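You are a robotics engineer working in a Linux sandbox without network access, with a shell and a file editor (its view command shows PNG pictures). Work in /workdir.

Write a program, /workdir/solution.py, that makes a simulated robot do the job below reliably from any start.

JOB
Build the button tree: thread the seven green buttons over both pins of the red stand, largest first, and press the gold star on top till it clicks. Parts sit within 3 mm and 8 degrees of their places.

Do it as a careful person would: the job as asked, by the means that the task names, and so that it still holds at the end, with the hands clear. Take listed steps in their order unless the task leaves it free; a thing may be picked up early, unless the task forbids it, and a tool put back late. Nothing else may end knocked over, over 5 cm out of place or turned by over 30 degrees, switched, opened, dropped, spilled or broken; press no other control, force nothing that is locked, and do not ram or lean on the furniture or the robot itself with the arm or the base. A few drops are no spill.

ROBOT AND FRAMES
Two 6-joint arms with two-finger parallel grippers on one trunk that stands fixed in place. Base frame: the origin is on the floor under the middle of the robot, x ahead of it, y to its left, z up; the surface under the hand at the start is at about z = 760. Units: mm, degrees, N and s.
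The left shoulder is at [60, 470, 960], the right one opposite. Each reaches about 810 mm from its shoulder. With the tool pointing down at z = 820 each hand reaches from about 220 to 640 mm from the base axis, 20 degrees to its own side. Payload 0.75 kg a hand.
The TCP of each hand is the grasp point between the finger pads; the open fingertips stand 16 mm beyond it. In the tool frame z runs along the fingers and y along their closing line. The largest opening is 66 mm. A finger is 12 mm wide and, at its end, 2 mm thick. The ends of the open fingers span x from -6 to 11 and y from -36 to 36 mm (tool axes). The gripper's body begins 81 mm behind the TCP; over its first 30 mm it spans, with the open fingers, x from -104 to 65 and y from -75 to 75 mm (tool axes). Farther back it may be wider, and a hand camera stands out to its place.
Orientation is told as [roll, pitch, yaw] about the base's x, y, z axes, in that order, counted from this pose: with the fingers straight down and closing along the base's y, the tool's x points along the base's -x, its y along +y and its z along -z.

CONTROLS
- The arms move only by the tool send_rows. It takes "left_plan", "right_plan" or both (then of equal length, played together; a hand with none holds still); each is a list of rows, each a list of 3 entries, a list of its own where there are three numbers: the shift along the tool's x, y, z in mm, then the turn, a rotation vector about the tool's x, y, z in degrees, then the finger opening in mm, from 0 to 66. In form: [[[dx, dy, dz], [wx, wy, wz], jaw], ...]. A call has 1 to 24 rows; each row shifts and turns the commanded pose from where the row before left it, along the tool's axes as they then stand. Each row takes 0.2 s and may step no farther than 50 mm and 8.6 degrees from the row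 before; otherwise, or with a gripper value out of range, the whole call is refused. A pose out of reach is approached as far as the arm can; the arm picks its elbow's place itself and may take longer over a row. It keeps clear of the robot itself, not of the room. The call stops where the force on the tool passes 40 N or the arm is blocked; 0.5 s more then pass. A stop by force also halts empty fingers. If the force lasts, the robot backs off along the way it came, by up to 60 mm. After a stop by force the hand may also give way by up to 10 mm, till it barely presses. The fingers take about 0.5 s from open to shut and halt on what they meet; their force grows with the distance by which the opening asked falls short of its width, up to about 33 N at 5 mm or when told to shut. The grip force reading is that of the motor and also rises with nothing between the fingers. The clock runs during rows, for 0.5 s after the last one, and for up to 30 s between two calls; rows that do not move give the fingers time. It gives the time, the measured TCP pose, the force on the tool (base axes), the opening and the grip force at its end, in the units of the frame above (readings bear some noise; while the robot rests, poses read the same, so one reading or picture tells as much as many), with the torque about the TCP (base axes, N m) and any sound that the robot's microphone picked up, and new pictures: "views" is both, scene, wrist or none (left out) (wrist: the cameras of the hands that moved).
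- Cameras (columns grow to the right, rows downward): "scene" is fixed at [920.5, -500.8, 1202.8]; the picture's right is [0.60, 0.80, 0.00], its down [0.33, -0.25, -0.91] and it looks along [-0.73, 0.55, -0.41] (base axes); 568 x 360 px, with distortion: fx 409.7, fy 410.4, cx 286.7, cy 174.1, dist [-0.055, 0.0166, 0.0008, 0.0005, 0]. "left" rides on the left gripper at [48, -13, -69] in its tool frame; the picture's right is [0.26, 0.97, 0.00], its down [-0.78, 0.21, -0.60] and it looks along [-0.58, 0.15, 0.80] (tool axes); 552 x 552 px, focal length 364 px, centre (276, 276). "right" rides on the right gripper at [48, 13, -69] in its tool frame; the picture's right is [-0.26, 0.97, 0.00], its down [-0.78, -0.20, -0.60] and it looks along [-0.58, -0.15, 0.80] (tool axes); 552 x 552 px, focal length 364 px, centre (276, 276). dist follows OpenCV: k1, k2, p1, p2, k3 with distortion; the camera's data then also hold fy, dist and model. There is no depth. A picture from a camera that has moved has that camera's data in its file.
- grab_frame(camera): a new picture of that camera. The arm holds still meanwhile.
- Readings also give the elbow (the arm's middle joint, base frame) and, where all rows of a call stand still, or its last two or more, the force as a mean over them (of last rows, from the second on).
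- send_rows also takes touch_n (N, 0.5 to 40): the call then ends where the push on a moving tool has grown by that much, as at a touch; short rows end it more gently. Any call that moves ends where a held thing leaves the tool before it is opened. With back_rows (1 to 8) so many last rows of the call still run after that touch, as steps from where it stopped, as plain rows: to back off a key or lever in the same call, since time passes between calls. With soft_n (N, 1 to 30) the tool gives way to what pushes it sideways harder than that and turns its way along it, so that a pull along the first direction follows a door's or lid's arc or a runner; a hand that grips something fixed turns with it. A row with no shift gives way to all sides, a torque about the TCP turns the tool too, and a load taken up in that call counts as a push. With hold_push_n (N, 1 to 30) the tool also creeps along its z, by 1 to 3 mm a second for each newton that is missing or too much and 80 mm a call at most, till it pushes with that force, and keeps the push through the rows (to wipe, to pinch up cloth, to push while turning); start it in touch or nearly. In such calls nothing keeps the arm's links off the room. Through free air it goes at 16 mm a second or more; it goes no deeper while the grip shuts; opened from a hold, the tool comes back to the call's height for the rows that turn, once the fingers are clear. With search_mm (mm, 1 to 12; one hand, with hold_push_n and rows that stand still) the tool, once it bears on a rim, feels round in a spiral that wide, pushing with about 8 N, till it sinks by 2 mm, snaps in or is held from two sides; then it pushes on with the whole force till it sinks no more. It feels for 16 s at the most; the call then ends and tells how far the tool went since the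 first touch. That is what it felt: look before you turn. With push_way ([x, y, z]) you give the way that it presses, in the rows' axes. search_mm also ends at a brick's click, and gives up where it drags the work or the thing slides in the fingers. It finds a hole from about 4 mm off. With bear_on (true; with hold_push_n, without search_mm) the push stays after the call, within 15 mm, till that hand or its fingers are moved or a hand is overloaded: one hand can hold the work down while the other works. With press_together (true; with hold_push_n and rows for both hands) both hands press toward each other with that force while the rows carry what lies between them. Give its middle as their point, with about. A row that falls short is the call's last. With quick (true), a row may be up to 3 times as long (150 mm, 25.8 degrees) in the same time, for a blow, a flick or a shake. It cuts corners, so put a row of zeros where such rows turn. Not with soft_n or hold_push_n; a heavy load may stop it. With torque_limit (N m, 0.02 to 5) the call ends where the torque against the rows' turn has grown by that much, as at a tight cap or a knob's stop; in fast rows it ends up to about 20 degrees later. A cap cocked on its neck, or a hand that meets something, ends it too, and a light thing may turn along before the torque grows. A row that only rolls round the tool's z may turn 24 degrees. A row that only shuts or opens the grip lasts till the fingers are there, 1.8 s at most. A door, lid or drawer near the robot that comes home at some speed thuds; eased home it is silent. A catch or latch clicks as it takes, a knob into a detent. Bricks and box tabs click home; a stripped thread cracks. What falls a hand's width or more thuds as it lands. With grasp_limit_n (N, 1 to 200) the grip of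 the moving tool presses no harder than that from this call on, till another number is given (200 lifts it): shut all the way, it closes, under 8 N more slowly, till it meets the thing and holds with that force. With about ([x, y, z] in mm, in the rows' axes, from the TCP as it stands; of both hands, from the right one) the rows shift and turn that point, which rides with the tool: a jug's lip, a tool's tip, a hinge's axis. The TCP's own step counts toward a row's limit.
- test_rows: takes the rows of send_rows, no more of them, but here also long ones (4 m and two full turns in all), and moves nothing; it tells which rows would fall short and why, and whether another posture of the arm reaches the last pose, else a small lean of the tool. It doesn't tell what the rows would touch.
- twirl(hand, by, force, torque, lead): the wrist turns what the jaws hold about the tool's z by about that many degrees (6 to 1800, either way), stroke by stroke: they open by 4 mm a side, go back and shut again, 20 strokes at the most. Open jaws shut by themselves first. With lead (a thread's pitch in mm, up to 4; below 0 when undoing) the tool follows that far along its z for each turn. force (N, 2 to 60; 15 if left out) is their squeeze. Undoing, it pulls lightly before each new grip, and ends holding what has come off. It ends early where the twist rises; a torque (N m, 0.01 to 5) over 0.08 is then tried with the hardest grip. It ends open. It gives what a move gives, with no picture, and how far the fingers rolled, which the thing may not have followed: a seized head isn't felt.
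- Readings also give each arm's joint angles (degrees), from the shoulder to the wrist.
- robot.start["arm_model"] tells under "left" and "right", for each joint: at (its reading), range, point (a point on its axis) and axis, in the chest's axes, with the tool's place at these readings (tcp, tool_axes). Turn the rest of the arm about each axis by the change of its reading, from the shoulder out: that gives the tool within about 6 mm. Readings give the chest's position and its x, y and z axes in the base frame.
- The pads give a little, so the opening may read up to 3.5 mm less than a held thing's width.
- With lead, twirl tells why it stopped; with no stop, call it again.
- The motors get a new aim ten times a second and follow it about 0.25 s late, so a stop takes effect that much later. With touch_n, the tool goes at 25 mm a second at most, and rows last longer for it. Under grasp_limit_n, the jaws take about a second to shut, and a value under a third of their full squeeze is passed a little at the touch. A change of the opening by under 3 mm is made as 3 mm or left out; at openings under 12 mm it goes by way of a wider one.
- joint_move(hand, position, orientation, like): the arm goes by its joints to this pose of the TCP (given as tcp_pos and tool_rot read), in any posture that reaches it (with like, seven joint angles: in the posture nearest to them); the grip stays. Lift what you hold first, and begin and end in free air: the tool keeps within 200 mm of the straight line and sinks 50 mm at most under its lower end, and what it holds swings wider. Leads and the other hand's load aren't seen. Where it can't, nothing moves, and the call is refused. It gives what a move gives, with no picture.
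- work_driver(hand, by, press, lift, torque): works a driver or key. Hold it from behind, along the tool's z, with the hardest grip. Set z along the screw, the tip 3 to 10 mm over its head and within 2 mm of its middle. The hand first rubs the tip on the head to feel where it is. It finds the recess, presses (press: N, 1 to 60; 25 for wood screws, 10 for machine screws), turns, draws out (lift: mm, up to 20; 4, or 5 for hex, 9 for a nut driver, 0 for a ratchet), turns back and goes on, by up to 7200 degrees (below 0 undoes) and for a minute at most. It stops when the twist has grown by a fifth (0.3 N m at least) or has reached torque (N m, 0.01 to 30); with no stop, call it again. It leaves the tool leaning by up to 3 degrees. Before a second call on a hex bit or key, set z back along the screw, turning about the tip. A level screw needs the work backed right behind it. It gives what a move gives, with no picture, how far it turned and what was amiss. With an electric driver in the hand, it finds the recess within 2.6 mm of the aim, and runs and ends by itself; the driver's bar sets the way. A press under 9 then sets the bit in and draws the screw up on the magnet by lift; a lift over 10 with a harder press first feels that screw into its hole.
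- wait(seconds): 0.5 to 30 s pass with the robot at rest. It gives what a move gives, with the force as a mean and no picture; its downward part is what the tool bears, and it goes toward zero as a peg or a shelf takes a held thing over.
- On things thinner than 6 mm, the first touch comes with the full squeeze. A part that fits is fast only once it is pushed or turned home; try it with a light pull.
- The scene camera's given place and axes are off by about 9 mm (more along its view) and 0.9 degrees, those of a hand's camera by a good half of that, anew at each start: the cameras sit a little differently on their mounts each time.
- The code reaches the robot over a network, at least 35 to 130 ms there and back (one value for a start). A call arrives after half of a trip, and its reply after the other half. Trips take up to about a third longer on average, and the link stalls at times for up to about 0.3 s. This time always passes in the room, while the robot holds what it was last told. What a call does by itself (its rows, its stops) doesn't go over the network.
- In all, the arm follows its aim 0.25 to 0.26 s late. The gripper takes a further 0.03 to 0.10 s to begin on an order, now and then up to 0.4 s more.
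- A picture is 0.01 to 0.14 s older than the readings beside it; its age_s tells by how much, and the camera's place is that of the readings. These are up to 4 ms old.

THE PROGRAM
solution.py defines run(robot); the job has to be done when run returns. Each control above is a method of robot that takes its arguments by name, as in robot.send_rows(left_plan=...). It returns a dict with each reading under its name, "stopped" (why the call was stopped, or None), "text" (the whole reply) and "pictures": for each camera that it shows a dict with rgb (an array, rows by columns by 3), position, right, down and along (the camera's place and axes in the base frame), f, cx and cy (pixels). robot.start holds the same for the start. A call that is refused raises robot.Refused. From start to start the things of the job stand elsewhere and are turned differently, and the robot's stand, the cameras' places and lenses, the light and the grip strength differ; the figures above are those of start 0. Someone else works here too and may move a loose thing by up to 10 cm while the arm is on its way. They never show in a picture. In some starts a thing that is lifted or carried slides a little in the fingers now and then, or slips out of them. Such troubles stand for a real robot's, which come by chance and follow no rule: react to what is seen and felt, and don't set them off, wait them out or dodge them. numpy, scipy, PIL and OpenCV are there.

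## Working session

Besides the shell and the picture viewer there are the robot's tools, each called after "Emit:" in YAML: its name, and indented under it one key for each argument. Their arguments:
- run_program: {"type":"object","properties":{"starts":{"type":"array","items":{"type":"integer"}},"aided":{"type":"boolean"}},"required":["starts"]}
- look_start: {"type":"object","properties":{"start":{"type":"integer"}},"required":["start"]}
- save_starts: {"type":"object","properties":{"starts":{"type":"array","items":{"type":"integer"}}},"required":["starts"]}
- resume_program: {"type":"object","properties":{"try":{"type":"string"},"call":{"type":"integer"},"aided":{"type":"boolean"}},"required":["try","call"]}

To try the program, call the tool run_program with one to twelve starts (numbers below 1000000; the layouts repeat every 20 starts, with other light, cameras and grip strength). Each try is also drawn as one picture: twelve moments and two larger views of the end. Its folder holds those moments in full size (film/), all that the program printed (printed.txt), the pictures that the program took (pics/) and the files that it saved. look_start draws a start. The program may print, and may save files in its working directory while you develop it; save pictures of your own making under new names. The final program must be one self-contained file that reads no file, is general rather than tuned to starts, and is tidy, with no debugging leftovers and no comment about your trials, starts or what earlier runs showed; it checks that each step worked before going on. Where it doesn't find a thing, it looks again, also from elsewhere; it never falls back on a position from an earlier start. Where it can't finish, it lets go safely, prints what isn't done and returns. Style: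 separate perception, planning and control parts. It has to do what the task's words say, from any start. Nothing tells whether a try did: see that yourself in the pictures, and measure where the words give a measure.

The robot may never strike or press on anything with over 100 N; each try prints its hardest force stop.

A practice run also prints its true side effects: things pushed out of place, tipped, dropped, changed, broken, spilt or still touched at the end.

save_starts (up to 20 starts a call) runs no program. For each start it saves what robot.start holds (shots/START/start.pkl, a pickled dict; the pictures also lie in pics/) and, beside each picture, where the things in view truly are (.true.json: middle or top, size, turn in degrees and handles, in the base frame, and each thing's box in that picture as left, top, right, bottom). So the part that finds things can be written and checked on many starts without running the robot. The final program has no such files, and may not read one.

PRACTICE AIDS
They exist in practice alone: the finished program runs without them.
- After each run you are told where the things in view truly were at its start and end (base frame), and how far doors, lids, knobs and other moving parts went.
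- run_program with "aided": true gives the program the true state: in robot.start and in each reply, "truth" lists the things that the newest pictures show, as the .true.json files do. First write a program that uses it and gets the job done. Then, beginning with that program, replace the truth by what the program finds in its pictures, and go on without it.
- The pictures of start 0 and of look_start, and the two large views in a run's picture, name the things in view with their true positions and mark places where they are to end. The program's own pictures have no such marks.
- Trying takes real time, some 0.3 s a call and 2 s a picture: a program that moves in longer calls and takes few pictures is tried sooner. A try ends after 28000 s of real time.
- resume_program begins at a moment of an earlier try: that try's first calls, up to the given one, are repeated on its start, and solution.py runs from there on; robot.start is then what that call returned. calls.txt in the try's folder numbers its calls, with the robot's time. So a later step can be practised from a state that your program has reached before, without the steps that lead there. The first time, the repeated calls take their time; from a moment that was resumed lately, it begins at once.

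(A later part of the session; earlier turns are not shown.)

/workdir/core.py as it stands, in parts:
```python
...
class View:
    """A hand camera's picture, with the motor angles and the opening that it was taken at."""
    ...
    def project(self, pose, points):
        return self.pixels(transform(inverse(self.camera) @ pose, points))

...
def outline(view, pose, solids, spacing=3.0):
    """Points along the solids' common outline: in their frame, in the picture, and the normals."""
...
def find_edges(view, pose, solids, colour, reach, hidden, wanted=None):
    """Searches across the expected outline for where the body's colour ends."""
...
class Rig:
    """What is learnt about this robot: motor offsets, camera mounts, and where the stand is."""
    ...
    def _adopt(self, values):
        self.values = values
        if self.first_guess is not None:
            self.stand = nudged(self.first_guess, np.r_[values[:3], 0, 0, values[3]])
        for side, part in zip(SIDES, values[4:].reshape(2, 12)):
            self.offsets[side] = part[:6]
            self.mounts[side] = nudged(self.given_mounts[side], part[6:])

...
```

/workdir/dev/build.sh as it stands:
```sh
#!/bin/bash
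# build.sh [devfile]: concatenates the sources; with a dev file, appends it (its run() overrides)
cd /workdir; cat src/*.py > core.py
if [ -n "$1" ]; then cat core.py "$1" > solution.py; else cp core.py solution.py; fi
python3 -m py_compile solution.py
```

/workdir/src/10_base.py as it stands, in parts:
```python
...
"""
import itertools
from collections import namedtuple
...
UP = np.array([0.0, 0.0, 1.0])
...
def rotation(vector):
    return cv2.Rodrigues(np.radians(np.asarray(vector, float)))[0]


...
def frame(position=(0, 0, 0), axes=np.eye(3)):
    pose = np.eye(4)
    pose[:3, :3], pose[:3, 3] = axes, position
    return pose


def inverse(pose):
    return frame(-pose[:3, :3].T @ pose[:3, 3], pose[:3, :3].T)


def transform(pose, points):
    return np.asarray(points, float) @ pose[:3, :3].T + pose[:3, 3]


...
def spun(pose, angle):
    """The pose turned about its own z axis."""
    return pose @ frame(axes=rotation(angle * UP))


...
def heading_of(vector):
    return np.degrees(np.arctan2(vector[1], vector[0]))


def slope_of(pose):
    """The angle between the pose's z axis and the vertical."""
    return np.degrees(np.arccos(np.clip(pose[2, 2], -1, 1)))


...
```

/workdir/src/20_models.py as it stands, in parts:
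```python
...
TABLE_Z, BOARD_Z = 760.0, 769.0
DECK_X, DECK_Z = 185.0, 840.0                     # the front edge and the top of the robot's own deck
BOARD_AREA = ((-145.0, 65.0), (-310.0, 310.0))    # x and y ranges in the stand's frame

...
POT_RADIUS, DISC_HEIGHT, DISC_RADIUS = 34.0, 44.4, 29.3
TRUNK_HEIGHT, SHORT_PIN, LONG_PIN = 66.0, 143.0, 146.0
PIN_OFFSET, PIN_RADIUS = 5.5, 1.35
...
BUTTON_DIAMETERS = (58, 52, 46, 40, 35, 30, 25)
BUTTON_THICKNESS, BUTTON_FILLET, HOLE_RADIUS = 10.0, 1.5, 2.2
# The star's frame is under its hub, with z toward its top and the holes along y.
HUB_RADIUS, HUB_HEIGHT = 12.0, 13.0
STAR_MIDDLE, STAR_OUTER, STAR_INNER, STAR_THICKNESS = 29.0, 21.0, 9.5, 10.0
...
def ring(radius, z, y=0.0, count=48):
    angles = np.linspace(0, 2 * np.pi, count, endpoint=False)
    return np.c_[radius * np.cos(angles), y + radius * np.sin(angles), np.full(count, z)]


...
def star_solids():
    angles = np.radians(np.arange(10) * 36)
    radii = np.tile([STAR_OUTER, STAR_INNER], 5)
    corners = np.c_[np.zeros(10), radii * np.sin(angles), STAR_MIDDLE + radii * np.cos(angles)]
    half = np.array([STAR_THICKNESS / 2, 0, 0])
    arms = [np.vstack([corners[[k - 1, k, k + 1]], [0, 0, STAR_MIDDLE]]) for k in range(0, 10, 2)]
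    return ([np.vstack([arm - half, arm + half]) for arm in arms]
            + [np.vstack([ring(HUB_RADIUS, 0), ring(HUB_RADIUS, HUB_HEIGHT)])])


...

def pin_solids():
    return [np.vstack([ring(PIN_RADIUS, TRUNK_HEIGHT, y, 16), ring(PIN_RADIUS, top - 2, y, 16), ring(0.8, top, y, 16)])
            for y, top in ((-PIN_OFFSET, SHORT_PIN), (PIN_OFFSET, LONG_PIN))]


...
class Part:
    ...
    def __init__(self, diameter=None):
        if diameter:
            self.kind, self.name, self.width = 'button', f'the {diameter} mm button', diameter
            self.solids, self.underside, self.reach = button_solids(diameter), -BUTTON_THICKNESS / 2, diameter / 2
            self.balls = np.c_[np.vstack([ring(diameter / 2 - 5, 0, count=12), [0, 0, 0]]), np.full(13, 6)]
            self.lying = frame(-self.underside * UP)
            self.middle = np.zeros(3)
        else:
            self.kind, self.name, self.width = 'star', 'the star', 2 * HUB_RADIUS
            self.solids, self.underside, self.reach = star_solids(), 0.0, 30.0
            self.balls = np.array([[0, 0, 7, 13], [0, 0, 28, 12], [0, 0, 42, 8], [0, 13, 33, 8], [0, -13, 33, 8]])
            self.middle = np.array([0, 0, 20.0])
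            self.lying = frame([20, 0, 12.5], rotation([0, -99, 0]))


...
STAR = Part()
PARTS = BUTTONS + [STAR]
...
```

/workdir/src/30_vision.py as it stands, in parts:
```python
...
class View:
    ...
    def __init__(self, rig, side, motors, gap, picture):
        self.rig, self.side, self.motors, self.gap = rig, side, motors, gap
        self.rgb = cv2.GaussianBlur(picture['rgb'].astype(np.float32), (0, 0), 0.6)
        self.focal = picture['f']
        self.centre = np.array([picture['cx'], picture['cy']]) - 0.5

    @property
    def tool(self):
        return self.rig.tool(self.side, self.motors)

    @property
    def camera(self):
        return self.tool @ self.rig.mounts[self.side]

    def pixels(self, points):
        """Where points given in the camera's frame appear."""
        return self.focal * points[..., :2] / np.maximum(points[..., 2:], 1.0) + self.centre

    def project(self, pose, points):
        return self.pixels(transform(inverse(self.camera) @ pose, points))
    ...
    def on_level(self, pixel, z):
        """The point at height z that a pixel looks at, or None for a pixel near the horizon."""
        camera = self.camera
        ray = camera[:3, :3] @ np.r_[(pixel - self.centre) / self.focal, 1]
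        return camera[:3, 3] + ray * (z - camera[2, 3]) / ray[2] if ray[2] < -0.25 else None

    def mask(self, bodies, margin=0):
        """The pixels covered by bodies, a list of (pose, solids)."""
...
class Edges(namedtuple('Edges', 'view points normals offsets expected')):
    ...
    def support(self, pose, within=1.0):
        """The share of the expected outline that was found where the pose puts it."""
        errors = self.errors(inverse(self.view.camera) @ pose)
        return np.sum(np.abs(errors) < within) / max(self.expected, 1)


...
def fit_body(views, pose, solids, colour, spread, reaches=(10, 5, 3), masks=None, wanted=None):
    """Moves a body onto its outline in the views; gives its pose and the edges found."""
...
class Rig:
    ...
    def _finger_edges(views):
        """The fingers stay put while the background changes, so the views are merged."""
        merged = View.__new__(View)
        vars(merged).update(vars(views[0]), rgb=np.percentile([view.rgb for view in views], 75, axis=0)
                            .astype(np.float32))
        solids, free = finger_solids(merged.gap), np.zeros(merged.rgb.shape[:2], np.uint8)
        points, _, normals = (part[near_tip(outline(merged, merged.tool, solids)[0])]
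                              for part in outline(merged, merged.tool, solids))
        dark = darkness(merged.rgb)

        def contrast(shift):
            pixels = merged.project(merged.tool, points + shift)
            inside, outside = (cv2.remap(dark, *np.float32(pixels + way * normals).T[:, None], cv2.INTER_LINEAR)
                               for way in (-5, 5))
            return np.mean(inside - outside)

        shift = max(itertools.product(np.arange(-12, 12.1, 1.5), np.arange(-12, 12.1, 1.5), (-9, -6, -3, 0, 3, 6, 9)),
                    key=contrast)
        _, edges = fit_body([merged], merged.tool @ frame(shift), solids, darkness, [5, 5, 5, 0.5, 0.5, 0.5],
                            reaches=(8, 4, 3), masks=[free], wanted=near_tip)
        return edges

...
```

Emit:
run_program:
  starts: [0,2,3,6,9,14,17]
  aided: true

```text
start 0: the program ran to its end; ended at 135 s after 42 calls; force stops 0; side effects: none; picture: runs/008_start0/film.png
truly, at the start (base frame, mm): jumbo button middle [423.0, 32.0, 774.0], turned -89.0 degrees; jumbo button middle [544.0, -188.0, 771.0], turned 97.0 degrees; jumbo button middle [350.0, -37.0, 774.0], turned 111.0 degrees; jumbo button middle [375.0, -306.0, 774.0], turned -64.0 degrees; jumbo button middle [392.0, 180.0, 774.0], turned -129.0 degrees; jumbo button middle [533.0, -34.0, 773.0], turned 106.0 degrees; jumbo button middle [342.0, -95.0, 774.0], turned -166.0 degrees; star topper middle [350.0, -178.0, 779.0], turned -154.0 degrees; tree stand middle [465.0, -100.0, 842.0], turned -90.0 degrees; button tree board middle [425.0, -100.0, 769.0], turned -90.0 degrees
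truly, at the end (base frame, mm): jumbo button middle [423.0, 32.0, 774.0], turned -89.0 degrees; jumbo button middle [544.0, -188.0, 771.0], turned 97.0 degrees; jumbo button middle [350.0, -37.0, 774.0], turned 111.0 degrees; jumbo button middle [375.0, -306.0, 774.0], turned -64.0 degrees; jumbo button middle [392.0, 180.0, 774.0], turned -129.0 degrees; jumbo button middle [533.0, -34.0, 773.0], turned 106.0 degrees; jumbo button middle [342.0, -95.0, 774.0], turned -166.0 degrees; star topper middle [350.0, -178.0, 779.0], turned -154.0 degrees; snow stamp middle [585.0, -620.0, 773.0], turned -88.0 degrees; tree stand middle [465.0, -100.0, 842.0], turned -90.0 degrees; button tree board middle [425.0, -100.0, 769.0], turned -90.0 degrees; red card front middle [645.0, 515.0, 760.0], turned -87.0 degrees
disc True 2 [464.5 -92.5 769. ]
pins 0.9512195121951219 [467.8 -99.  768. ] -0.3494925826073356
no vantage 30.0
no vantage 30.0
no vantage 40.0

start 2: the program ran to its end; ended at 132 s after 45 calls; force stops 0; side effects: none; picture: runs/008_start2/film.png
truly, at the start (base frame, mm): jumbo button middle [410.0, -137.0, 774.0], turned 66.0 degrees; jumbo button middle [479.0, 185.0, 774.0], turned -66.0 degrees; jumbo button middle [296.0, 107.0, 774.0], turned -75.0 degrees; jumbo button middle [341.0, -246.0, 774.0], turned -90.0 degrees; jumbo button middle [300.0, -150.0, 774.0], turned -82.0 degrees; jumbo button middle [484.0, -338.0, 772.0], turned 95.0 degrees; jumbo button middle [409.0, 174.0, 774.0], turned -55.0 degrees; star topper middle [259.0, -258.0, 775.0], turned -77.0 degrees; tree stand middle [415.0, -50.0, 842.0], turned -90.0 degrees; button tree board middle [375.0, -50.0, 769.0], turned -90.0 degrees; paper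 top hat middle [631.0, -48.0, 764.0], turned -3.0 degrees; white card scrap middle [645.0, -49.0, 762.0], its own corners [[615.0, 15.0, 762.0], [610.0, -113.0, 762.0], [683.0, -112.0, 762.0], [681.0, 15.0, 762.0]], 100% lying open
truly, at the end (base frame, mm): jumbo button middle [410.0, -137.0, 774.0], turned 66.0 degrees; jumbo button middle [479.0, 185.0, 774.0], turned -66.0 degrees; jumbo button middle [296.0, 107.0, 774.0], turned -75.0 degrees; jumbo button middle [341.0, -246.0, 774.0], turned -90.0 degrees; jumbo button middle [300.0, -150.0, 774.0], turned -82.0 degrees; jumbo button middle [484.0, -338.0, 772.0], turned 95.0 degrees; jumbo button middle [409.0, 174.0, 774.0], turned -55.0 degrees; star topper middle [259.0, -258.0, 775.0], turned -77.0 degrees; snow stamp middle [535.0, -570.0, 773.0], turned -88.0 degrees; joy stamp middle [590.0, -545.0, 773.0], turned -85.0 degrees; noel stamp middle [585.0, -610.0, 773.0], turned -98.0 degrees
disc True 2 [417.3 -48.2 768.9]
pins 0.9602649006622517 [420.9 -52.1 768.3] -0.4303630405361425
no vantage 40.0

start 3: the program ran to its end; ended at 129 s after 44 calls; force stops 0; side effects: none; picture: runs/008_start3/film.png
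truly, at the start (base frame, mm): jumbo button middle [370.0, 53.0, 774.0], turned -20.0 degrees; jumbo button middle [474.0, 196.0, 774.0], turned -157.0 degrees; jumbo button middle [326.0, 156.0, 774.0], turned -166.0 degrees; jumbo button middle [317.0, -77.0, 773.0], turned 19.0 degrees; jumbo button middle [389.0, 134.0, 774.0], turned 160.0 degrees; jumbo button middle [536.0, -28.0, 771.0], turned 140.0 degrees; jumbo button middle [408.0, 218.0, 774.0], turned -57.0 degrees; star topper middle [334.0, -252.0, 775.0], turned -179.0 degrees; tree stand middle [465.0, 50.0, 842.0], turned -90.0 degrees; button tree board middle [425.0, 50.0, 769.0], turned -90.0 degrees; foam square sheet middle [639.0, 230.0, 763.0], turned -73.0 degrees; paper top hat middle [681.0, 51.0, 764.0], turned -3.0 degrees; white card scrap middle [695.0, 51.0, 762.0], its own corners [[665.0, 114.0, 762.0], [660.0, -13.0, 762.0], [733.0, -12.0, 762.0], [731.0, 115.0, 762.0]], 100% lying open
truly, at the end (base frame, mm): jumbo button middle [370.0, 53.0, 774.0], turned -20.0 degrees; jumbo button middle [474.0, 196.0, 774.0], turned -157.0 degrees; jumbo button middle [326.0, 156.0, 774.0], turned -166.0 degrees; jumbo button middle [317.0, -77.0, 773.0], turned 19.0 degrees; jumbo button middle [389.0, 134.0, 774.0], turned 160.0 degrees; jumbo button middle [536.0, -28.0, 771.0], turned 140.0 degrees; jumbo button middle [408.0, 218.0, 774.0], turned -57.0 degrees; star topper middle [334.0, -252.0, 775.0], turned -179.0 degrees; snow stamp middle [585.0, -470.0, 773.0], turned -88.0 degrees; joy stamp middle [640.0, -445.0, 773.0], turned -85.0 degrees; noel stamp middle [635.0, -510.0, 773.0], turned -98.0 degrees
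disc True 2 [468.4  49.1 769. ]
pins 0.9629629629629629 [464.8  51.6 768.2] 0.2587725101080565
no vantage 40.0

start 6: the program ran to its end; ended at 135 s after 44 calls; force stops 0; side effects: none; picture: runs/008_start6/film.png
truly, at the start (base frame, mm): jumbo button middle [486.0, -186.0, 774.0], turned 97.0 degrees; jumbo button middle [389.0, 378.0, 774.0], turned -21.0 degrees; jumbo button middle [354.0, 178.0, 774.0], turned -81.0 degrees; jumbo button middle [496.0, -27.0, 774.0], turned -5.0 degrees; jumbo button middle [457.0, 191.0, 774.0], turned -123.0 degrees; jumbo button middle [343.0, -67.0, 774.0], turned -78.0 degrees; jumbo button middle [534.0, 190.0, 772.0], turned -42.0 degrees; star topper middle [310.0, 84.0, 774.0], turned 146.0 degrees; foam square backing paper middle [622.0, 285.0, 764.0], turned -73.0 degrees; foam square backing paper middle [620.0, 271.0, 764.0], turned -73.0 degrees; foam square backing paper middle [621.0, 265.0, 764.0], turned -73.0 degrees; foam square backing paper middle [623.0, 259.0, 765.0], turned -73.0 degrees; tree stand middle [465.0, 100.0, 842.0], turned -90.0 degrees; foam square backing paper middle [625.0, 253.0, 765.0], turned -73.0 degrees; foam square backing paper middle [633.0, 249.0, 765.0], turned -73.0 degrees; foam square backing paper middle [635.0, 243.0, 765.0], turned -73.0 degrees
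truly, at the end (base frame, mm): jumbo button middle [471.0, -126.0, 774.0], turned 99.0 degrees; jumbo button middle [389.0, 378.0, 774.0], turned -21.0 degrees; jumbo button middle [354.0, 178.0, 774.0], turned -81.0 degrees; jumbo button middle [496.0, -27.0, 774.0], turned -5.0 degrees; jumbo button middle [457.0, 191.0, 774.0], turned -123.0 degrees; jumbo button middle [343.0, -67.0, 774.0], turned -78.0 degrees; jumbo button middle [534.0, 190.0, 772.0], turned -42.0 degrees; star topper middle [310.0, 84.0, 774.0], turned 146.0 degrees; snow stamp middle [585.0, -420.0, 773.0], turned -88.0 degrees; noel stamp middle [635.0, -460.0, 773.0], turned -98.0 degrees; joy stamp middle [640.0, -395.0, 773.0], turned -85.0 degrees; tree stand middle [465.0, 100.0, 842.0], turned -90.0 degrees; button tree board middle [425.0, 100.0, 769.0], turned -90.0 degrees
disc True 2 [467.5 100.2 769. ]
pins 0.95 [465.7 102.  769.5] 0.23658859835286156
no vantage 40.0

start 9: the program ran to its end; ended at 139 s after 44 calls; force stops 0; side effects: none; picture: runs/008_start9/film.png
truly, at the start (base frame, mm): jumbo button middle [329.0, -111.0, 774.0], turned 80.0 degrees; jumbo button middle [391.0, 72.0, 774.0], turned -51.0 degrees; jumbo button middle [257.0, -21.0, 771.0], turned 49.0 degrees; jumbo button middle [290.0, -437.0, 774.0], turned 103.0 degrees; jumbo button middle [472.0, -2.0, 774.0], turned -164.0 degrees; jumbo button middle [407.0, -368.0, 774.0], turned -31.0 degrees; jumbo button middle [353.0, 153.0, 774.0], turned -76.0 degrees; star topper middle [492.0, -78.0, 775.0], turned 74.0 degrees; tree stand middle [415.0, -150.0, 842.0], turned -90.0 degrees; button tree board middle [375.0, -150.0, 769.0], turned -90.0 degrees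; foam square sheet middle [589.0, 30.0, 763.0], turned -73.0 degrees; paper top hat middle [631.0, -149.0, 764.0], turned -3.0 degrees; white card scrap middle [645.0, -149.0, 762.0], its own corners [[614.0, -86.0, 762.0], [610.0, -213.0, 762.0], [683.0, -212.0, 762.0], [681.0, -85.0, 762.0]], 100% lying open; clear tape runner cap middle [678.0, -31.0, 768.0], turned 46.0 degrees
truly, at the end (base frame, mm): jumbo button middle [329.0, -111.0, 774.0], turned 80.0 degrees; jumbo button middle [391.0, 72.0, 774.0], turned -51.0 degrees; jumbo button middle [257.0, -21.0, 771.0], turned 49.0 degrees; jumbo button middle [290.0, -437.0, 774.0], turned 103.0 degrees; jumbo button middle [472.0, -2.0, 774.0], turned -164.0 degrees; jumbo button middle [407.0, -368.0, 774.0], turned -31.0 degrees; jumbo button middle [353.0, 153.0, 774.0], turned -76.0 degrees; star topper middle [492.0, -78.0, 775.0], turned 74.0 degrees; tree stand middle [415.0, -150.0, 842.0], turned -90.0 degrees; red card front middle [595.0, 465.0, 760.0], turned -87.0 degrees; button tree board middle [375.0, -150.0, 769.0], turned -90.0 degrees; snow stamp middle [535.0, -670.0, 773.0], turned -88.0 degrees; joy stamp middle [590.0, -645.0, 773.0], turned -85.0 degrees
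disc True 2 [ 428.  -147.5  769. ]
pins 0.8118811881188119 [ 417.9 -142.1  767.9] 0.48505165046351445
no vantage 40.0
no vantage 40.0
no vantage 40.0
no vantage 40.0

start 14: the program ran to its end; ended at 136 s after 46 calls; force stops 0; side effects: none; picture: runs/008_start14/film.png
truly, at the start (base frame, mm): jumbo button middle [324.0, -204.0, 774.0], turned 3.0 degrees; jumbo button middle [313.0, 105.0, 772.0], turned -152.0 degrees; jumbo button middle [355.0, 275.0, 774.0], turned -173.0 degrees; jumbo button middle [386.0, 68.0, 774.0], turned -176.0 degrees; jumbo button middle [434.0, -20.0, 774.0], turned 121.0 degrees; jumbo button middle [352.0, -84.0, 774.0], turned 132.0 degrees; jumbo button middle [395.0, 178.0, 774.0], turned -93.0 degrees; star topper middle [557.0, -211.0, 770.0], turned 40.0 degrees; tree stand middle [465.0, 100.0, 842.0], turned -90.0 degrees; button tree board middle [425.0, 100.0, 769.0], turned -90.0 degrees
truly, at the end (base frame, mm): jumbo button middle [324.0, -204.0, 774.0], turned 3.0 degrees; jumbo button middle [313.0, 105.0, 772.0], turned -152.0 degrees; jumbo button middle [355.0, 275.0, 774.0], turned -173.0 degrees; jumbo button middle [386.0, 68.0, 774.0], turned -176.0 degrees; jumbo button middle [434.0, -20.0, 774.0], turned 121.0 degrees; jumbo button middle [352.0, -84.0, 774.0], turned 132.0 degrees; jumbo button middle [395.0, 178.0, 774.0], turned -93.0 degrees; star topper middle [557.0, -211.0, 770.0], turned 40.0 degrees; snow stamp middle [585.0, -420.0, 773.0], turned -88.0 degrees; noel stamp middle [635.0, -460.0, 773.0], turned -98.0 degrees; joy stamp middle [640.0, -395.0, 773.0], turned -85.0 degrees; tree stand middle [465.0, 100.0, 842.0], turned -90.0 degrees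; button tree board middle [425.0, 100.0, 769.0], turned -90.0 degrees
disc True 2 [462.7  94.7 769. ]
pins 0.9453551912568307 [460.5  95.4 767.8] -0.1787523289748877
no vantage 40.0

start 17: the program ran to its end; ended at 140 s after 45 calls; force stops 0; side effects: none; picture: runs/008_start17/film.png
truly, at the start (base frame, mm): jumbo button middle [461.0, -214.0, 774.0], turned 13.0 degrees; jumbo button middle [453.0, 262.0, 774.0], turned 25.0 degrees; jumbo button middle [321.0, 113.0, 774.0], turned 102.0 degrees; jumbo button middle [258.0, -77.0, 771.0], turned 29.0 degrees; jumbo button middle [489.0, 49.0, 771.0], turned -106.0 degrees; jumbo button middle [296.0, 38.0, 774.0], turned 141.0 degrees; jumbo button middle [331.0, -61.0, 774.0], turned 132.0 degrees; star topper middle [248.0, -136.0, 770.0], turned -176.0 degrees; tree stand middle [415.0, -50.0, 842.0], turned -90.0 degrees; button tree board middle [375.0, -50.0, 769.0], turned -90.0 degrees; foam square sheet middle [589.0, 130.0, 763.0], turned -73.0 degrees; paper top hat middle [631.0, -49.0, 764.0], turned -3.0 degrees; clear tape runner cap middle [678.0, 69.0, 768.0], turned 46.0 degrees; white card scrap middle [645.0, -49.0, 762.0], its own corners [[615.0, 14.0, 762.0], [610.0, -113.0, 762.0], [683.0, -112.0, 762.0], [681.0, 15.0, 762.0]], 100% lying open
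truly, at the end (base frame, mm): jumbo button middle [461.0, -214.0, 774.0], turned 13.0 degrees; jumbo button middle [453.0, 262.0, 774.0], turned 25.0 degrees; jumbo button middle [321.0, 113.0, 774.0], turned 102.0 degrees; jumbo button middle [258.0, -77.0, 771.0], turned 29.0 degrees; jumbo button middle [489.0, 49.0, 771.0], turned -106.0 degrees; jumbo button middle [296.0, 38.0, 774.0], turned 141.0 degrees; jumbo button middle [331.0, -61.0, 774.0], turned 132.0 degrees; star topper middle [248.0, -136.0, 770.0], turned -176.0 degrees; snow stamp middle [535.0, -570.0, 773.0], turned -88.0 degrees; joy stamp middle [590.0, -545.0, 773.0], turned -85.0 degrees; noel stamp middle [585.0, -610.0, 773.0], turned -98.0 degrees
disc True 2 [422.7 -52.6 768.9]
pins 0.9589552238805971 [423.2 -55.5 769.3] -0.17466120894234866
no vantage 40.0
```

```bash
cd /workdir; cat > dev/u.py <<'E'
import sys,pickle,time,glob; sys.path[:0]=['/workdir','/workdir/dev']
from core import *; import rec,core
np.set_printoptions(precision=2,suppress=True,linewidth=170)
def load(run):
    start=pickle.load(open(run+'/rec.pkl','rb'))[2]; rig=Rig(start); out=[]
    for k,side,motors,gap,rgb,f,c in pickle.load(open(run+'/views.pkl','rb')):
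        v=View.__new__(View); v.rig,v.side,v.motors,v.gap,v.rgb,v.focal,v.centre=rig,side,motors,gap,rgb.astype(np.float32),f,c; v.riding=False; out.append((k,v))
    vals,rig.first_guess,T=pickle.load(open(run+'/rig.pkl','rb')); rig._adopt(vals)
    S=np.array([t['centre'] for t in T if 'stand' in t['name']][0]); off=(rig.stand[:3,3]-S)*[1,1,0]
    return rig,out,T,off
def crop(v,c,half,size=300,bodies=(),pts=()):
    c=np.round(c); im=cv2.getRectSubPix(np.ascontiguousarray(v.rgb),(2*half,2*half),(float(c[0])+.5,float(c[1])+.5)); k=size/2/half
    im=cv2.resize(np.clip(im,0,255).astype(np.uint8),(size,size),interpolation=cv2.INTER_CUBIC)
    P=[outline(v,pose,solids)[1] for pose,solids in bodies]+list(pts)
    for px in P:
        for p in px: cv2.circle(im,tuple(np.round((p-c-.5+half)*k-.5).astype(int)),1,(255,0,255),-1)
    return im
def sheet(ims,cols,name='dev/m.png'):
    ims=list(ims)
    while len(ims)%cols: ims.append(ims[0]*0)
    cv2.imwrite(name,np.vstack([np.hstack(ims[i:i+cols]) for i in range(0,len(ims),cols)])[...,::-1])
E
cat > dev/t7.py <<'E'
from u import *
ims=[]
for run in sorted(glob.glob('runs/008*')):
    rig,V,T,off=load(run); t=[t for t in T if 'star' in t['name']][0]; print(run,t)
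    for k,v in V:
        if k.startswith('star'): ims.append(crop(v,v.project(np.eye(4),np.array([t['centre']])+off)[0],90,330))
sheet(ims,5)
E
python3 dev/t7.py
```

```text
runs/008_start0 {'name': 'star topper', 'centre': [350.0, -178.0, 779.0], 'size': [40.0, 24.0, 50.0], 'yaw': -154.0, 'tilt': 99, 'foot_top_z': [761.0, 796.0]}
runs/008_start14 {'name': 'star topper', 'centre': [557.0, -211.0, 770.0], 'size': [40.0, 24.0, 50.0], 'yaw': 40.0, 'tilt': 99, 'foot_top_z': [752.0, 787.0]}
runs/008_start17 {'name': 'star topper', 'centre': [248.0, -136.0, 770.0], 'size': [40.0, 24.0, 50.0], 'yaw': -176.0, 'tilt': 99, 'foot_top_z': [752.0, 787.0]}
runs/008_start2 {'name': 'star topper', 'centre': [259.0, -258.0, 775.0], 'size': [40.0, 24.0, 50.0], 'yaw': -77.0, 'tilt': 112, 'foot_top_z': [749.0, 800.0]}
runs/008_start3 {'name': 'star topper', 'centre': [334.0, -252.0, 775.0], 'size': [40.0, 24.0, 50.0], 'yaw': -179.0, 'tilt': 90, 'foot_top_z': [763.0, 787.0]}
runs/008_start6 {'name': 'star topper', 'centre': [310.0, 84.0, 774.0], 'size': [40.0, 24.0, 50.0], 'yaw': 146.0, 'tilt': 85, 'foot_top_z': [752.0, 796.0]}
runs/008_start9 {'name': 'star topper', 'centre': [492.0, -78.0, 775.0], 'size': [40.0, 24.0, 50.0], 'yaw': 74.0, 'tilt': 112, 'foot_top_z': [749.0, 800.0]}
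```

View /workdir/dev/m.png

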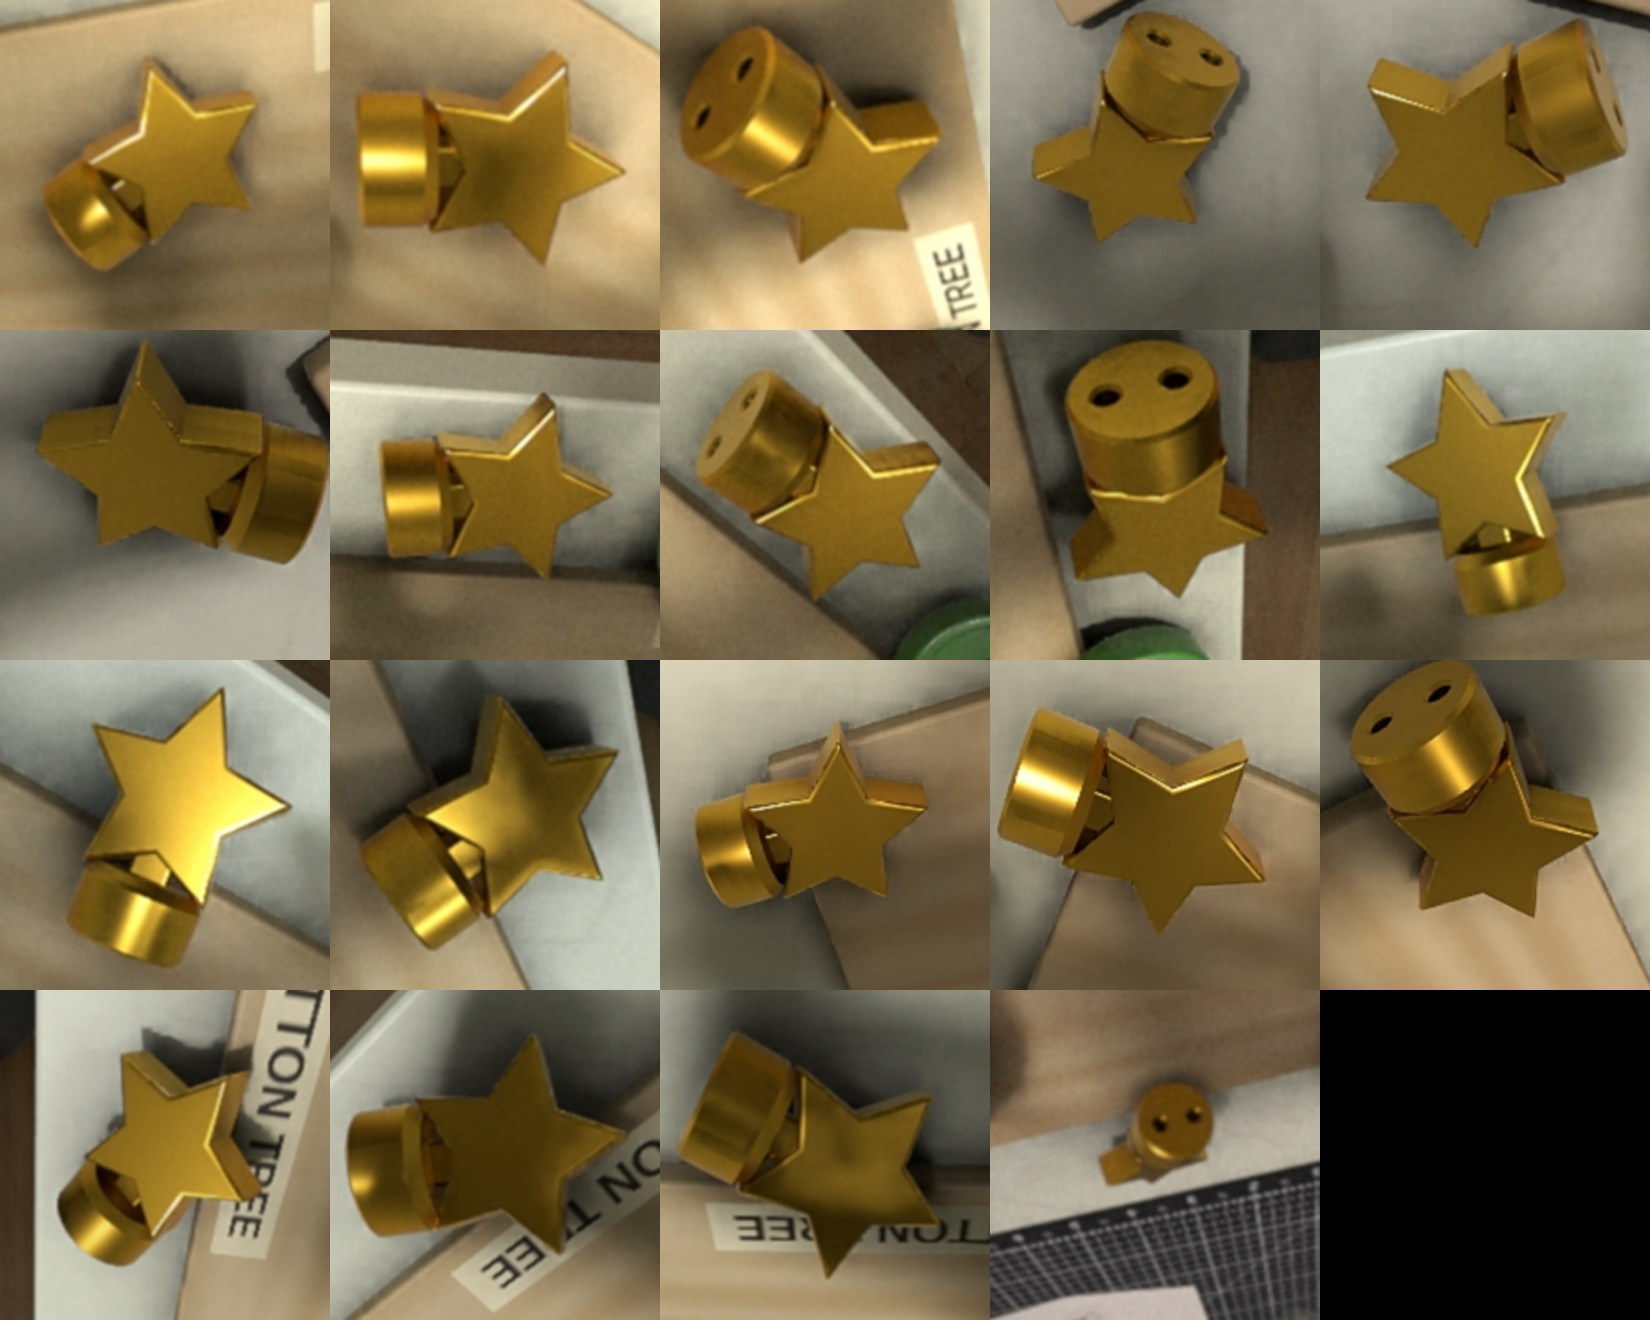

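```bash
cd /workdir; python3 - <<'E'
p='/workdir/src/20_models.py'; s=open(p).read()
s=s.replace("+ [np.vstack([ring(HUB_RADIUS, 0), ring(HUB_RADIUS, HUB_HEIGHT)])])","+ [np.vstack([ring(radius, z) for radius, z in HUB_PROFILE])])")
s=s.replace("HUB_RADIUS, HUB_HEIGHT = 12.0, 13.0","HUB_RADIUS = 12.0\nHUB_PROFILE = ((11.0, 0.0), (HUB_RADIUS, 1.0), (HUB_RADIUS, 12.0), (10.5, 14.0))    # radius, z")
s=s.replace('''            self.lying = frame(-self.underside * UP)
            self.middle = np.zeros(3)
''','''            self.middle, self.lying = np.zeros(3), frame(-self.underside * UP)
            self.rests = [np.eye(3)] + [rotation(yaw * UP) @ rotation([tilt, 0, 0])
                                        for tilt in (17, 33) for yaw in range(0, 360, 45)]
''').replace('''            self.middle = np.array([0, 0, 20.0])
            self.lying = frame([20, 0, 12.5], rotation([0, -99, 0]))
''','''            self.middle, self.lying = np.array([0, 0, 21.0]), frame([21, 0, 13], rotation([0, -99, 0]))
            self.rests = [rotation(yaw * UP) @ rotation([0, -tilt, 0])
                          for tilt in (87, 106) for yaw in range(0, 360, 12)]
''')
s=s.replace('''def pin_solids():''','''def tree_solids(stacked):
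    """The stand and what is on it, generously."""
    top = TRUNK_HEIGHT + BUTTON_THICKNESS * stacked
    return [np.vstack([ring(POT_RADIUS, 0), ring(POT_RADIUS, DISC_HEIGHT + 2)]), *pin_solids(),
            *(np.vstack([ring(diameter / 2 + 1, TRUNK_HEIGHT + k * BUTTON_THICKNESS),
                         ring(diameter / 2 + 1, TRUNK_HEIGHT + (k + 1) * BUTTON_THICKNESS)])
              for k, diameter in enumerate(BUTTON_DIAMETERS[:stacked])),
            np.vstack([ring(11, DISC_HEIGHT), ring(11, min(top, LONG_PIN))])]


def pin_solids():''')
open(p,'w').write(s)
p='/workdir/src/30_vision.py'; s=open(p).read()
s=s.replace('''        self.centre = np.array([picture['cx'], picture['cy']]) - 0.5

    @property
    def tool(self):
        return self.rig.tool(self.side, self.motors)
''','''        self.centre = np.array([picture['cx'], picture['cy']]) - 0.5

    def changed(self, **changes):
        other = copy.copy(self)
        vars(other).update(changes)
        return other

    def riding(self):
        """The same picture with the tool's frame taken for the world's, for things in the hand."""
        return self.changed(motors=None)

    @property
    def tool(self):
        return np.eye(4) if self.motors is None else self.rig.tool(self.side, self.motors)
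''')
s=s.replace('''        merged = View.__new__(View)
        vars(merged).update(vars(views[0]), rgb=np.percentile([view.rgb for view in views], 75, axis=0)
                            .astype(np.float32))
''','''        merged = views[0].changed(motors=None, rgb=np.float32(np.percentile([view.rgb for view in views], 75, axis=0)))
''')
open(p,'w').write(s)
p='/workdir/src/10_base.py'; s=open(p).read()
s=s.replace("import itertools","import copy\nimport itertools")
open(p,'w').write(s)
E
cat > src/35_parts.py <<'E'
Sighting = namedtuple('Sighting', 'part pose quality')
COLOURS = {'button': greenness, 'star': goldness}


def patches(view, kind, hidden):
    """Yields the places on the work surface where a kind of part's colour shows, each with its pixels."""
    coloured = np.uint8((COLOURS[kind](view.rgb) > 0.6) & (hidden == 0))
    coloured = cv2.morphologyEx(coloured, cv2.MORPH_CLOSE, np.ones((5, 5), np.uint8))
    contours = cv2.findContours(coloured, cv2.RETR_EXTERNAL, cv2.CHAIN_APPROX_SIMPLE)[0]
    cv2.drawContours(coloured, [contour for contour in contours if cv2.contourArea(contour) < 60000], -1, 1, -1)
    depth = cv2.distanceTransform(coloured, cv2.DIST_L2, 5)
    labels = cv2.connectedComponents(cv2.morphologyEx(coloured, cv2.MORPH_OPEN, np.ones((3, 3), np.uint8)))[1]
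    rows, columns = np.indices(depth.shape)
    for _ in range(30):
        _, radius, _, peak = cv2.minMaxLoc(depth)
        if radius < 5:
            return
        place = view.on_level(np.array(peak, float), BOARD_Z + 5)
        scale = 1.0 if place is None else view.focal / transform(inverse(view.camera), place)[2]
        extent = 1.5 * radius + (8 if kind == 'button' else 22) * scale
        patch = (labels == labels[peak[::-1]]) & (np.hypot(columns - peak[0], rows - peak[1]) < extent)
        depth[patch] = depth[peak[::-1]] = 0
        if place is not None and 6 < radius / scale < 38:
            place = view.on_level(np.array([columns[patch].mean(), rows[patch].mean()]), BOARD_Z + 5)
            if place is not None:
                yield place, patch


def guesses(view, part, place, patch, hidden):
    """Resting poses of a part at a patch, with how well each covers it, the best first."""
    found = []
    for axes in part.rests:
        pose = frame(place - axes @ part.middle, axes)
        shape = (view.mask([(pose, part.solids)]) > 0) & (hidden == 0)
        found.append((np.count_nonzero(shape & patch) / max(np.count_nonzero(shape | patch), 1), pose))
    return sorted(found, key=lambda guess: -guess[0])


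def match(views, part, pose, masks, spread, reaches):
    """Fits a part in the views; its quality is the share of its outline that was found."""
    pose, found = fit_body(views, pose, part.solids, COLOURS[part.kind], spread, reaches, masks)
    matched = sum(edges.support(pose, 1.2) * edges.expected for edges in found)
    whole = max(len(outline(view, pose, part.solids)[0]) for view in views)
    return Sighting(part, pose, matched / max(sum(edges.expected for edges in found), 0.7 * whole, 1))


def rest_error(sighting):
    """How far the part's lowest point is from resting on the table or the board."""
    lowest = transform(sighting.pose, np.vstack(sighting.part.solids))[:, 2].min()
    return min(abs(lowest - TABLE_Z), abs(lowest - BOARD_Z))


def survey_parts(views, parts, tree):
    """Rough poses of those of the parts that show in views from afar."""
    sightings = []
    for view, kind in itertools.product(views, COLOURS):
        hidden = view.hidden([tree])
        for place, patch in patches(view, kind, hidden):
            if not np.all((place[:2] > SEARCH_AREA[0]) & (place[:2] < SEARCH_AREA[1])):
                continue
            ranked = sorted(((*guesses(view, part, place, patch, hidden)[0], part) for part in PARTS
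                             if part.kind == kind), key=lambda guess: -guess[0])
            for cover, pose, part in ranked[:3]:
                if cover > 0.55:
                    seen = match([view], part, pose, [hidden], [8, 8, 3, 12, 12, 12], (6, 4, 2.5))
                    sightings.append(seen._replace(quality=seen.quality - 0.02 * rest_error(seen)))
    found = {}
    for part, pose, quality in sorted(sightings, key=lambda seen: -seen.quality):
        middle = transform(pose, part.middle)
        taken = any(np.linalg.norm(middle - transform(place, other.middle)) < 20 for other, place in found.items())
        if quality > 0.45 and part in parts and part not in found and not taken:
            found[part] = pose
    return found


def locate(views, part, near, tree):
    """The pose of a loose part near a place, from close views of it, or None."""
    masks = [view.hidden([tree]) for view in views]
    sightings = []
    for view, hidden in zip(views, masks):
        for place, patch in patches(view, part.kind, hidden):
            if np.linalg.norm((place - near)[:2]) < 130:
                sightings += [match(views, part, pose, masks, [10, 10, 6, 15, 15, 15], (18, 10, 5, 3))
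                              for cover, pose in guesses(view, part, place, patch, hidden)[:3] if cover > 0.5]
        sightings = [seen for seen in sightings if rest_error(seen) < 9 and seen.quality > 0.6]
        if any(seen.quality > 0.85 for seen in sightings):
            break
    for seen in sorted(sightings, key=lambda seen: -seen.quality):
        pose = with_holes(views, part, seen.pose)
        if pose is not None:
            return pose
    return None


def with_holes(views, part, pose):
    """A button's pose turned so that its holes lie along y, or None if it shows no holes."""
    if part is STAR:
        return pose
    pitch = 0.25
    grid = pitch * np.stack(np.meshgrid(np.arange(-40, 41), np.arange(-40, 41), indexing='ij'), -1)
    face = np.dstack([grid, np.full(grid.shape[:2], BUTTON_THICKNESS / 2)])
    hole = np.float32(np.linalg.norm(grid[28:-28, 28:-28], axis=-1) < HOLE_RADIUS)
    surround = np.float32(np.abs(np.linalg.norm(grid[24:-24, 24:-24], axis=-1) - HOLE_RADIUS - 1.2) < 0.5)
    marks = np.zeros(grid.shape[:2], np.float32)
    for view in views:
        colours = view.colours(view.project(pose, face))
        usual = np.median(colours, axis=(0, 1))
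        unusual = np.float32(np.minimum(np.linalg.norm(colours - usual, axis=-1) / (np.linalg.norm(usual) + 1), 0.35))
        marks += cv2.filter2D(unusual, -1, hole / hole.sum()) - cv2.filter2D(unusual, -1, surround / surround.sum())
    angles = np.arange(-90, 90, 0.5)
    spokes = PIN_OFFSET / pitch * np.c_[-np.sin(np.radians(angles)), np.cos(np.radians(angles))]
    middles = 40 + np.array(list(itertools.product(np.arange(-6, 6.1), repeat=2)))[:, None]
    first, second = (cv2.remap(marks, *np.float32(middles + way * spokes).T[::-1], cv2.INTER_LINEAR) for way in (-1, 1))
    score = (np.minimum(first, second) + first + second).max(1) / 3 / len(views)
    return spun(pose, angles[np.argmax(score)]) if score.max() > 0.035 else None


E
python3 - <<'E'
p='/workdir/src/20_models.py'; s=open(p).read()
s=s.replace("BOARD_AREA =","SEARCH_AREA = ((200.0, -620.0), (680.0, 620.0))   # the low and high corner of where parts are looked for\nBOARD_AREA =")
open(p,'w').write(s)
E
dev/build.sh; cat > dev/t8.py <<'E'
from u import *
ims=[]; out={}
for run in sorted(glob.glob('runs/008*'))[int(sys.argv[1]):int(sys.argv[2])]:
    rig,V,T,off=load(run); tree=(rig.stand,tree_solids(0))
    t0=time.time(); found=survey_parts([v for k,v in V if k=='survey'],PARTS,tree); print(run,'survey %.1fs'%(time.time()-t0))
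    for part in PARTS:
        t=[t for t in T if (t['name']=='star topper' if part is STAR else t['name']=='jumbo button' and t['size'][0]==part.width)][0]
        c=np.array(t['centre'])+off; line='%2d '%part.width
        mid=[0,0,25] if part is STAR else [0,0,0]
        line+=str((transform(found[part],mid)-c).round(0)) if part in found else 'MISSING'
        vs=[v for k,v in V if k==t['name'][:4]+str(int(t['size'][0]))][:3]
        if vs:
            t0=time.time(); pose=locate(vs,part,c,tree)
            if pose is None: line+=' NOT LOCATED'
            else:
                q=match(vs,part,pose,[v.hidden([tree]) for v in vs],[1]*6,(3,)).quality
                line+=' | %s tilt %.1f/%d yaw %.1f q %.2f %.1fs'%((transform(pose,mid)-c).round(1),slope_of(pose),t['tilt'],(heading_of(pose[:3,1])-t['yaw']+90)%180-90,q,time.time()-t0)
                out[run,part.width]=pose
        print(line)
pickle.dump(out,open('dev/located.pkl','wb'))
E
python3 dev/t8.py 0 7
```

```text
runs/008_start0 survey 1.8s
58 [ 1.  3. -5.] | [-1.   0.8  0.2] tilt 0.6/0 yaw -0.2 q 0.71 0.2s
52 [-0. -1. -1.] | [ 0.4 -0.1 -0.3] tilt 13.3/13 yaw 0.2 q 0.91 0.1s
46 [  25. -269.   -1.] | [0.6 0.1 0.4] tilt 2.9/0 yaw 0.8 q 0.63 0.3s
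40 [-24. 268.   3.] | [ 0.1 -0.1  0.3] tilt 0.7/0 yaw -1.3 q 0.84 0.1s
35 [-2.  0.  0.] | [-2.3  1.1  0.5] tilt 0.9/0 yaw -1.0 q 0.69 0.1s
30 [-1. -1.  0.]
25 [-1. -0.  0.] | [ 0.4  0.3 -0.2] tilt 1.5/0 yaw -1.4 q 0.80 0.2s
24 [ 2. -2. -8.] | [-0.1 -0.  -0.1] tilt 98.1/99 yaw 0.1 q 0.61 0.4s
runs/008_start14 survey 1.5s
58 [-3.  0. -4.] | [-4.9 -1.3  0.7] tilt 6.9/0 yaw 2.5 q 0.76 0.2s
52 [-1.  4.  4.] | [-0.6  1.1  1.4] tilt 13.8/16 yaw -1.4 q 0.76 0.3s
46 [ 3.  1. -4.] | [ 2.2  0.3 -2.2] tilt 0.5/0 yaw -1.1 q 0.71 0.2s
40 [-0.  1. -1.] | [ 46.7 -88.8  -0.8] tilt 3.0/0 yaw -63.2 q 0.23 0.3s
35 [-3.  0. -0.] | [-1.5 -1.4 -0.9] tilt 2.3/0 yaw 0.8 q 0.73 0.2s
30 [-4.  1. -1.] | [-2.9 -1.6 -0.6] tilt 1.6/0 yaw 0.6 q 0.75 0.2s
25 [ 1.  1. -0.] | [0.4 0.7 2.3] tilt 16.2/0 yaw -63.7 q 0.45 0.2s
24 [-5.  2.  1.] NOT LOCATED
runs/008_start17 survey 1.5s
58 [ 0. -2. -3.] | [-0.2  0.1  1.9] tilt 4.6/0 yaw -0.9 q 0.72 0.1s
52 [ 2.  1. -1.] | [0.4 0.8 1.7] tilt 19.9/20 yaw 1.7 q 0.83 0.2s
46 [ 1. -0. -1.] | [ 0.5 -0.3  0.9] tilt 0.1/0 yaw -1.3 q 0.71 0.3s
40 [-2.  1.  4.] | [-0.3  0.9  1. ] tilt 18.1/17 yaw -2.1 q 0.83 0.2s
35 [-1. -1.  3.] | [0.4 0.4 0.6] tilt 21.5/21 yaw 0.1 q 0.80 0.2s
30 [ 1.  2. -2.] | [ 0.1 -0.4  0.9] tilt 0.6/0 yaw -1.2 q 0.83 0.2s
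25 [0. 1. 0.] | [-0.1  0.4  1.3] tilt 1.2/0 yaw -0.8 q 0.82 0.3s
24 [-1.  1. -1.] | [-0.8  1.1  1.1] tilt 97.5/99 yaw 0.1 q 0.66 0.4s
runs/008_start2 survey 1.4s
58 [ 0. -0. -3.] | [-0.6  0.1 -0.5] tilt 0.3/0 yaw 0.0 q 0.80 0.2s
52 [ 1.  0. -1.] | [1.3 1.2 0.8] tilt 0.5/0 yaw -0.0 q 0.89 0.1s
46 [-1. -1.  1.] | [ 0.4 -2.2  1.5] tilt 0.7/0 yaw 1.0 q 0.82 0.2s
40 [-1.  1.  0.] | [-1.1  0.3  0.4] tilt 1.0/0 yaw 0.9 q 0.82 0.2s
35 [ 182. -189.   -0.] | [-0.7  1.   0.2] tilt 0.6/0 yaw 0.9 q 0.82 0.2s
30 MISSING | [-1.8 -1.   0. ] tilt 34.1/34 yaw 0.7 q 0.90 0.1s
25 [ 0. -0. -0.] | [0.9 0.1 2.2] tilt 0.6/0 yaw -2.2 q 0.80 0.2s
24 [-1.  2. -4.] NOT LOCATED
runs/008_start3 survey 1.4s
58 [ 1. -1. -2.] | [-0.4 -0.3  0.5] tilt 0.3/0 yaw -0.6 q 0.65 0.2s
52 [-1.  0. -1.] | [-1.   0.2  0.5] tilt 0.1/0 yaw -1.2 q 0.75 0.2s
46 [ 0.  0. -3.] | [-0.8 -0.5  0.7] tilt 0.3/0 yaw 2.5 q 0.70 0.4s
40 [-1. -1.  3.] | [-0.4 -1.7  0.7] tilt 25.9/25 yaw 1.0 q 0.93 0.1s
35 [-0.  0. -2.] | [-0.3 -0.8  2.4] tilt 11.7/0 yaw -0.3 q 0.49 0.5s
30 [-2. -0.  2.] | [ 0.3  0.2 -0.3] tilt 27.7/28 yaw -0.7 q 0.93 0.1s
25 [ 0.  1. -2.] | [-0.8 -0.4  2.8] tilt 18.9/0 yaw -26.1 q 0.48 0.3s
24 [0. 0. 1.] NOT LOCATED
runs/008_start6 survey 1.2s
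58 [ 3. -0. -1.] NOT LOCATED
52 [ 1.  0. -2.] | [ 0.3 -0.6  1. ] tilt 0.4/0 yaw 0.1 q 0.85 0.1s
46 [ 2.  1. -3.] | [ 0.1 -0.4  3.7] tilt 7.6/0 yaw 4.3 q 0.51 0.2s
40 [2. 1. 1.] | [ 0.9 -1.2  2. ] tilt 2.5/0 yaw -1.1 q 0.84 0.2s
35 [ 0.  1. -2.] | [-0.1 -0.1  1.6] tilt 1.5/0 yaw 1.5 q 0.66 0.2s
30 [ 1. -1. -1.] | [ 1.  -2.8  0. ] tilt 3.2/0 yaw -0.6 q 0.84 0.1s
25 [-0.  1.  1.] | [0.2 0.4 1.6] tilt 39.1/40 yaw -2.8 q 0.90 0.1s
24 [-1. -1.  3.] | [-0.1  0.5  2. ] tilt 84.6/85 yaw 0.9 q 0.60 0.5s
runs/008_start9 survey 1.2s
58 [ 1. -3. -5.] | [-0.5 -1.9 -0.1] tilt 1.0/0 yaw 1.0 q 0.69 0.2s
52 [-5. -1. -4.] | [-6.1  1.8 -0.3] tilt 0.5/0 yaw 2.4 q 0.72 0.3s
46 [-4. -4.  1.] | [-3.  -3.6 -0.9] tilt 16.3/15 yaw 1.0 q 0.87 0.1s
40 [ 7. -4. -1.] | [ 6.9 -3.2 -0.6] tilt 0.9/0 yaw 2.5 q 0.81 0.0s
35 [-1.  4. -5.] | [-3.8  2.7  1. ] tilt 0.2/0 yaw 1.8 q 0.77 0.2s
30 [ 7. -1. -5.] | [4.9 0.2 0.7] tilt 0.3/0 yaw 1.2 q 0.68 0.1s
25 [-7. -2. -0.] | [-8.2  0.9 -0.7] tilt 1.5/0 yaw 0.7 q 0.76 0.2s
24 MISSING | [ 2.8  2.4 -4.5] tilt 110.4/112 yaw 0.8 q 0.74 0.1s
```

```bash
cd /workdir; cat > dev/t9.py <<'E'
from u import *
L=pickle.load(open('dev/located.pkl','rb')); ims=[]
for a in sys.argv[1:]:
    n,w=map(int,a.split(':')); run=f'runs/008_start{n}'; rig,V,T,off=load(run); part=[p for p in PARTS if p.width==w][0]
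    t=[t for t in T if (t['name']=='star topper' if part is STAR else t['name']=='jumbo button' and t['size'][0]==part.width)][0]
    for v in [v for k,v in V if k==t['name'][:4]+str(int(t['size'][0]))][:2]:
        c=v.project(np.eye(4),np.array([t['centre']])+off)[0]; pose=L.get((run,w)); pts=[]
        if pose is not None:
            e=find_edges(v,pose,part.solids,COLOURS[part.kind],8,v.hidden()); px=v.project(pose,e.points); pts=[px+e.normals*(e.offsets-np.sum(px*e.normals,1))[:,None]]
        h=int(max(w,45 if part is STAR else 30)*1.8)
        ims.append(crop(v,c,h,300,pts=pts)); g=v.changed(rgb=np.dstack([255*COLOURS[part.kind](v.rgb)]*3).astype(np.float32)); ims.append(crop(g,c,h,300,bodies=[(pose,part.solids)] if pose is not None else []))
sheet(ims,4)
E
python3 dev/t9.py 3:25 3:35 6:46 0:46 14:24
```

```text
(no output)
```

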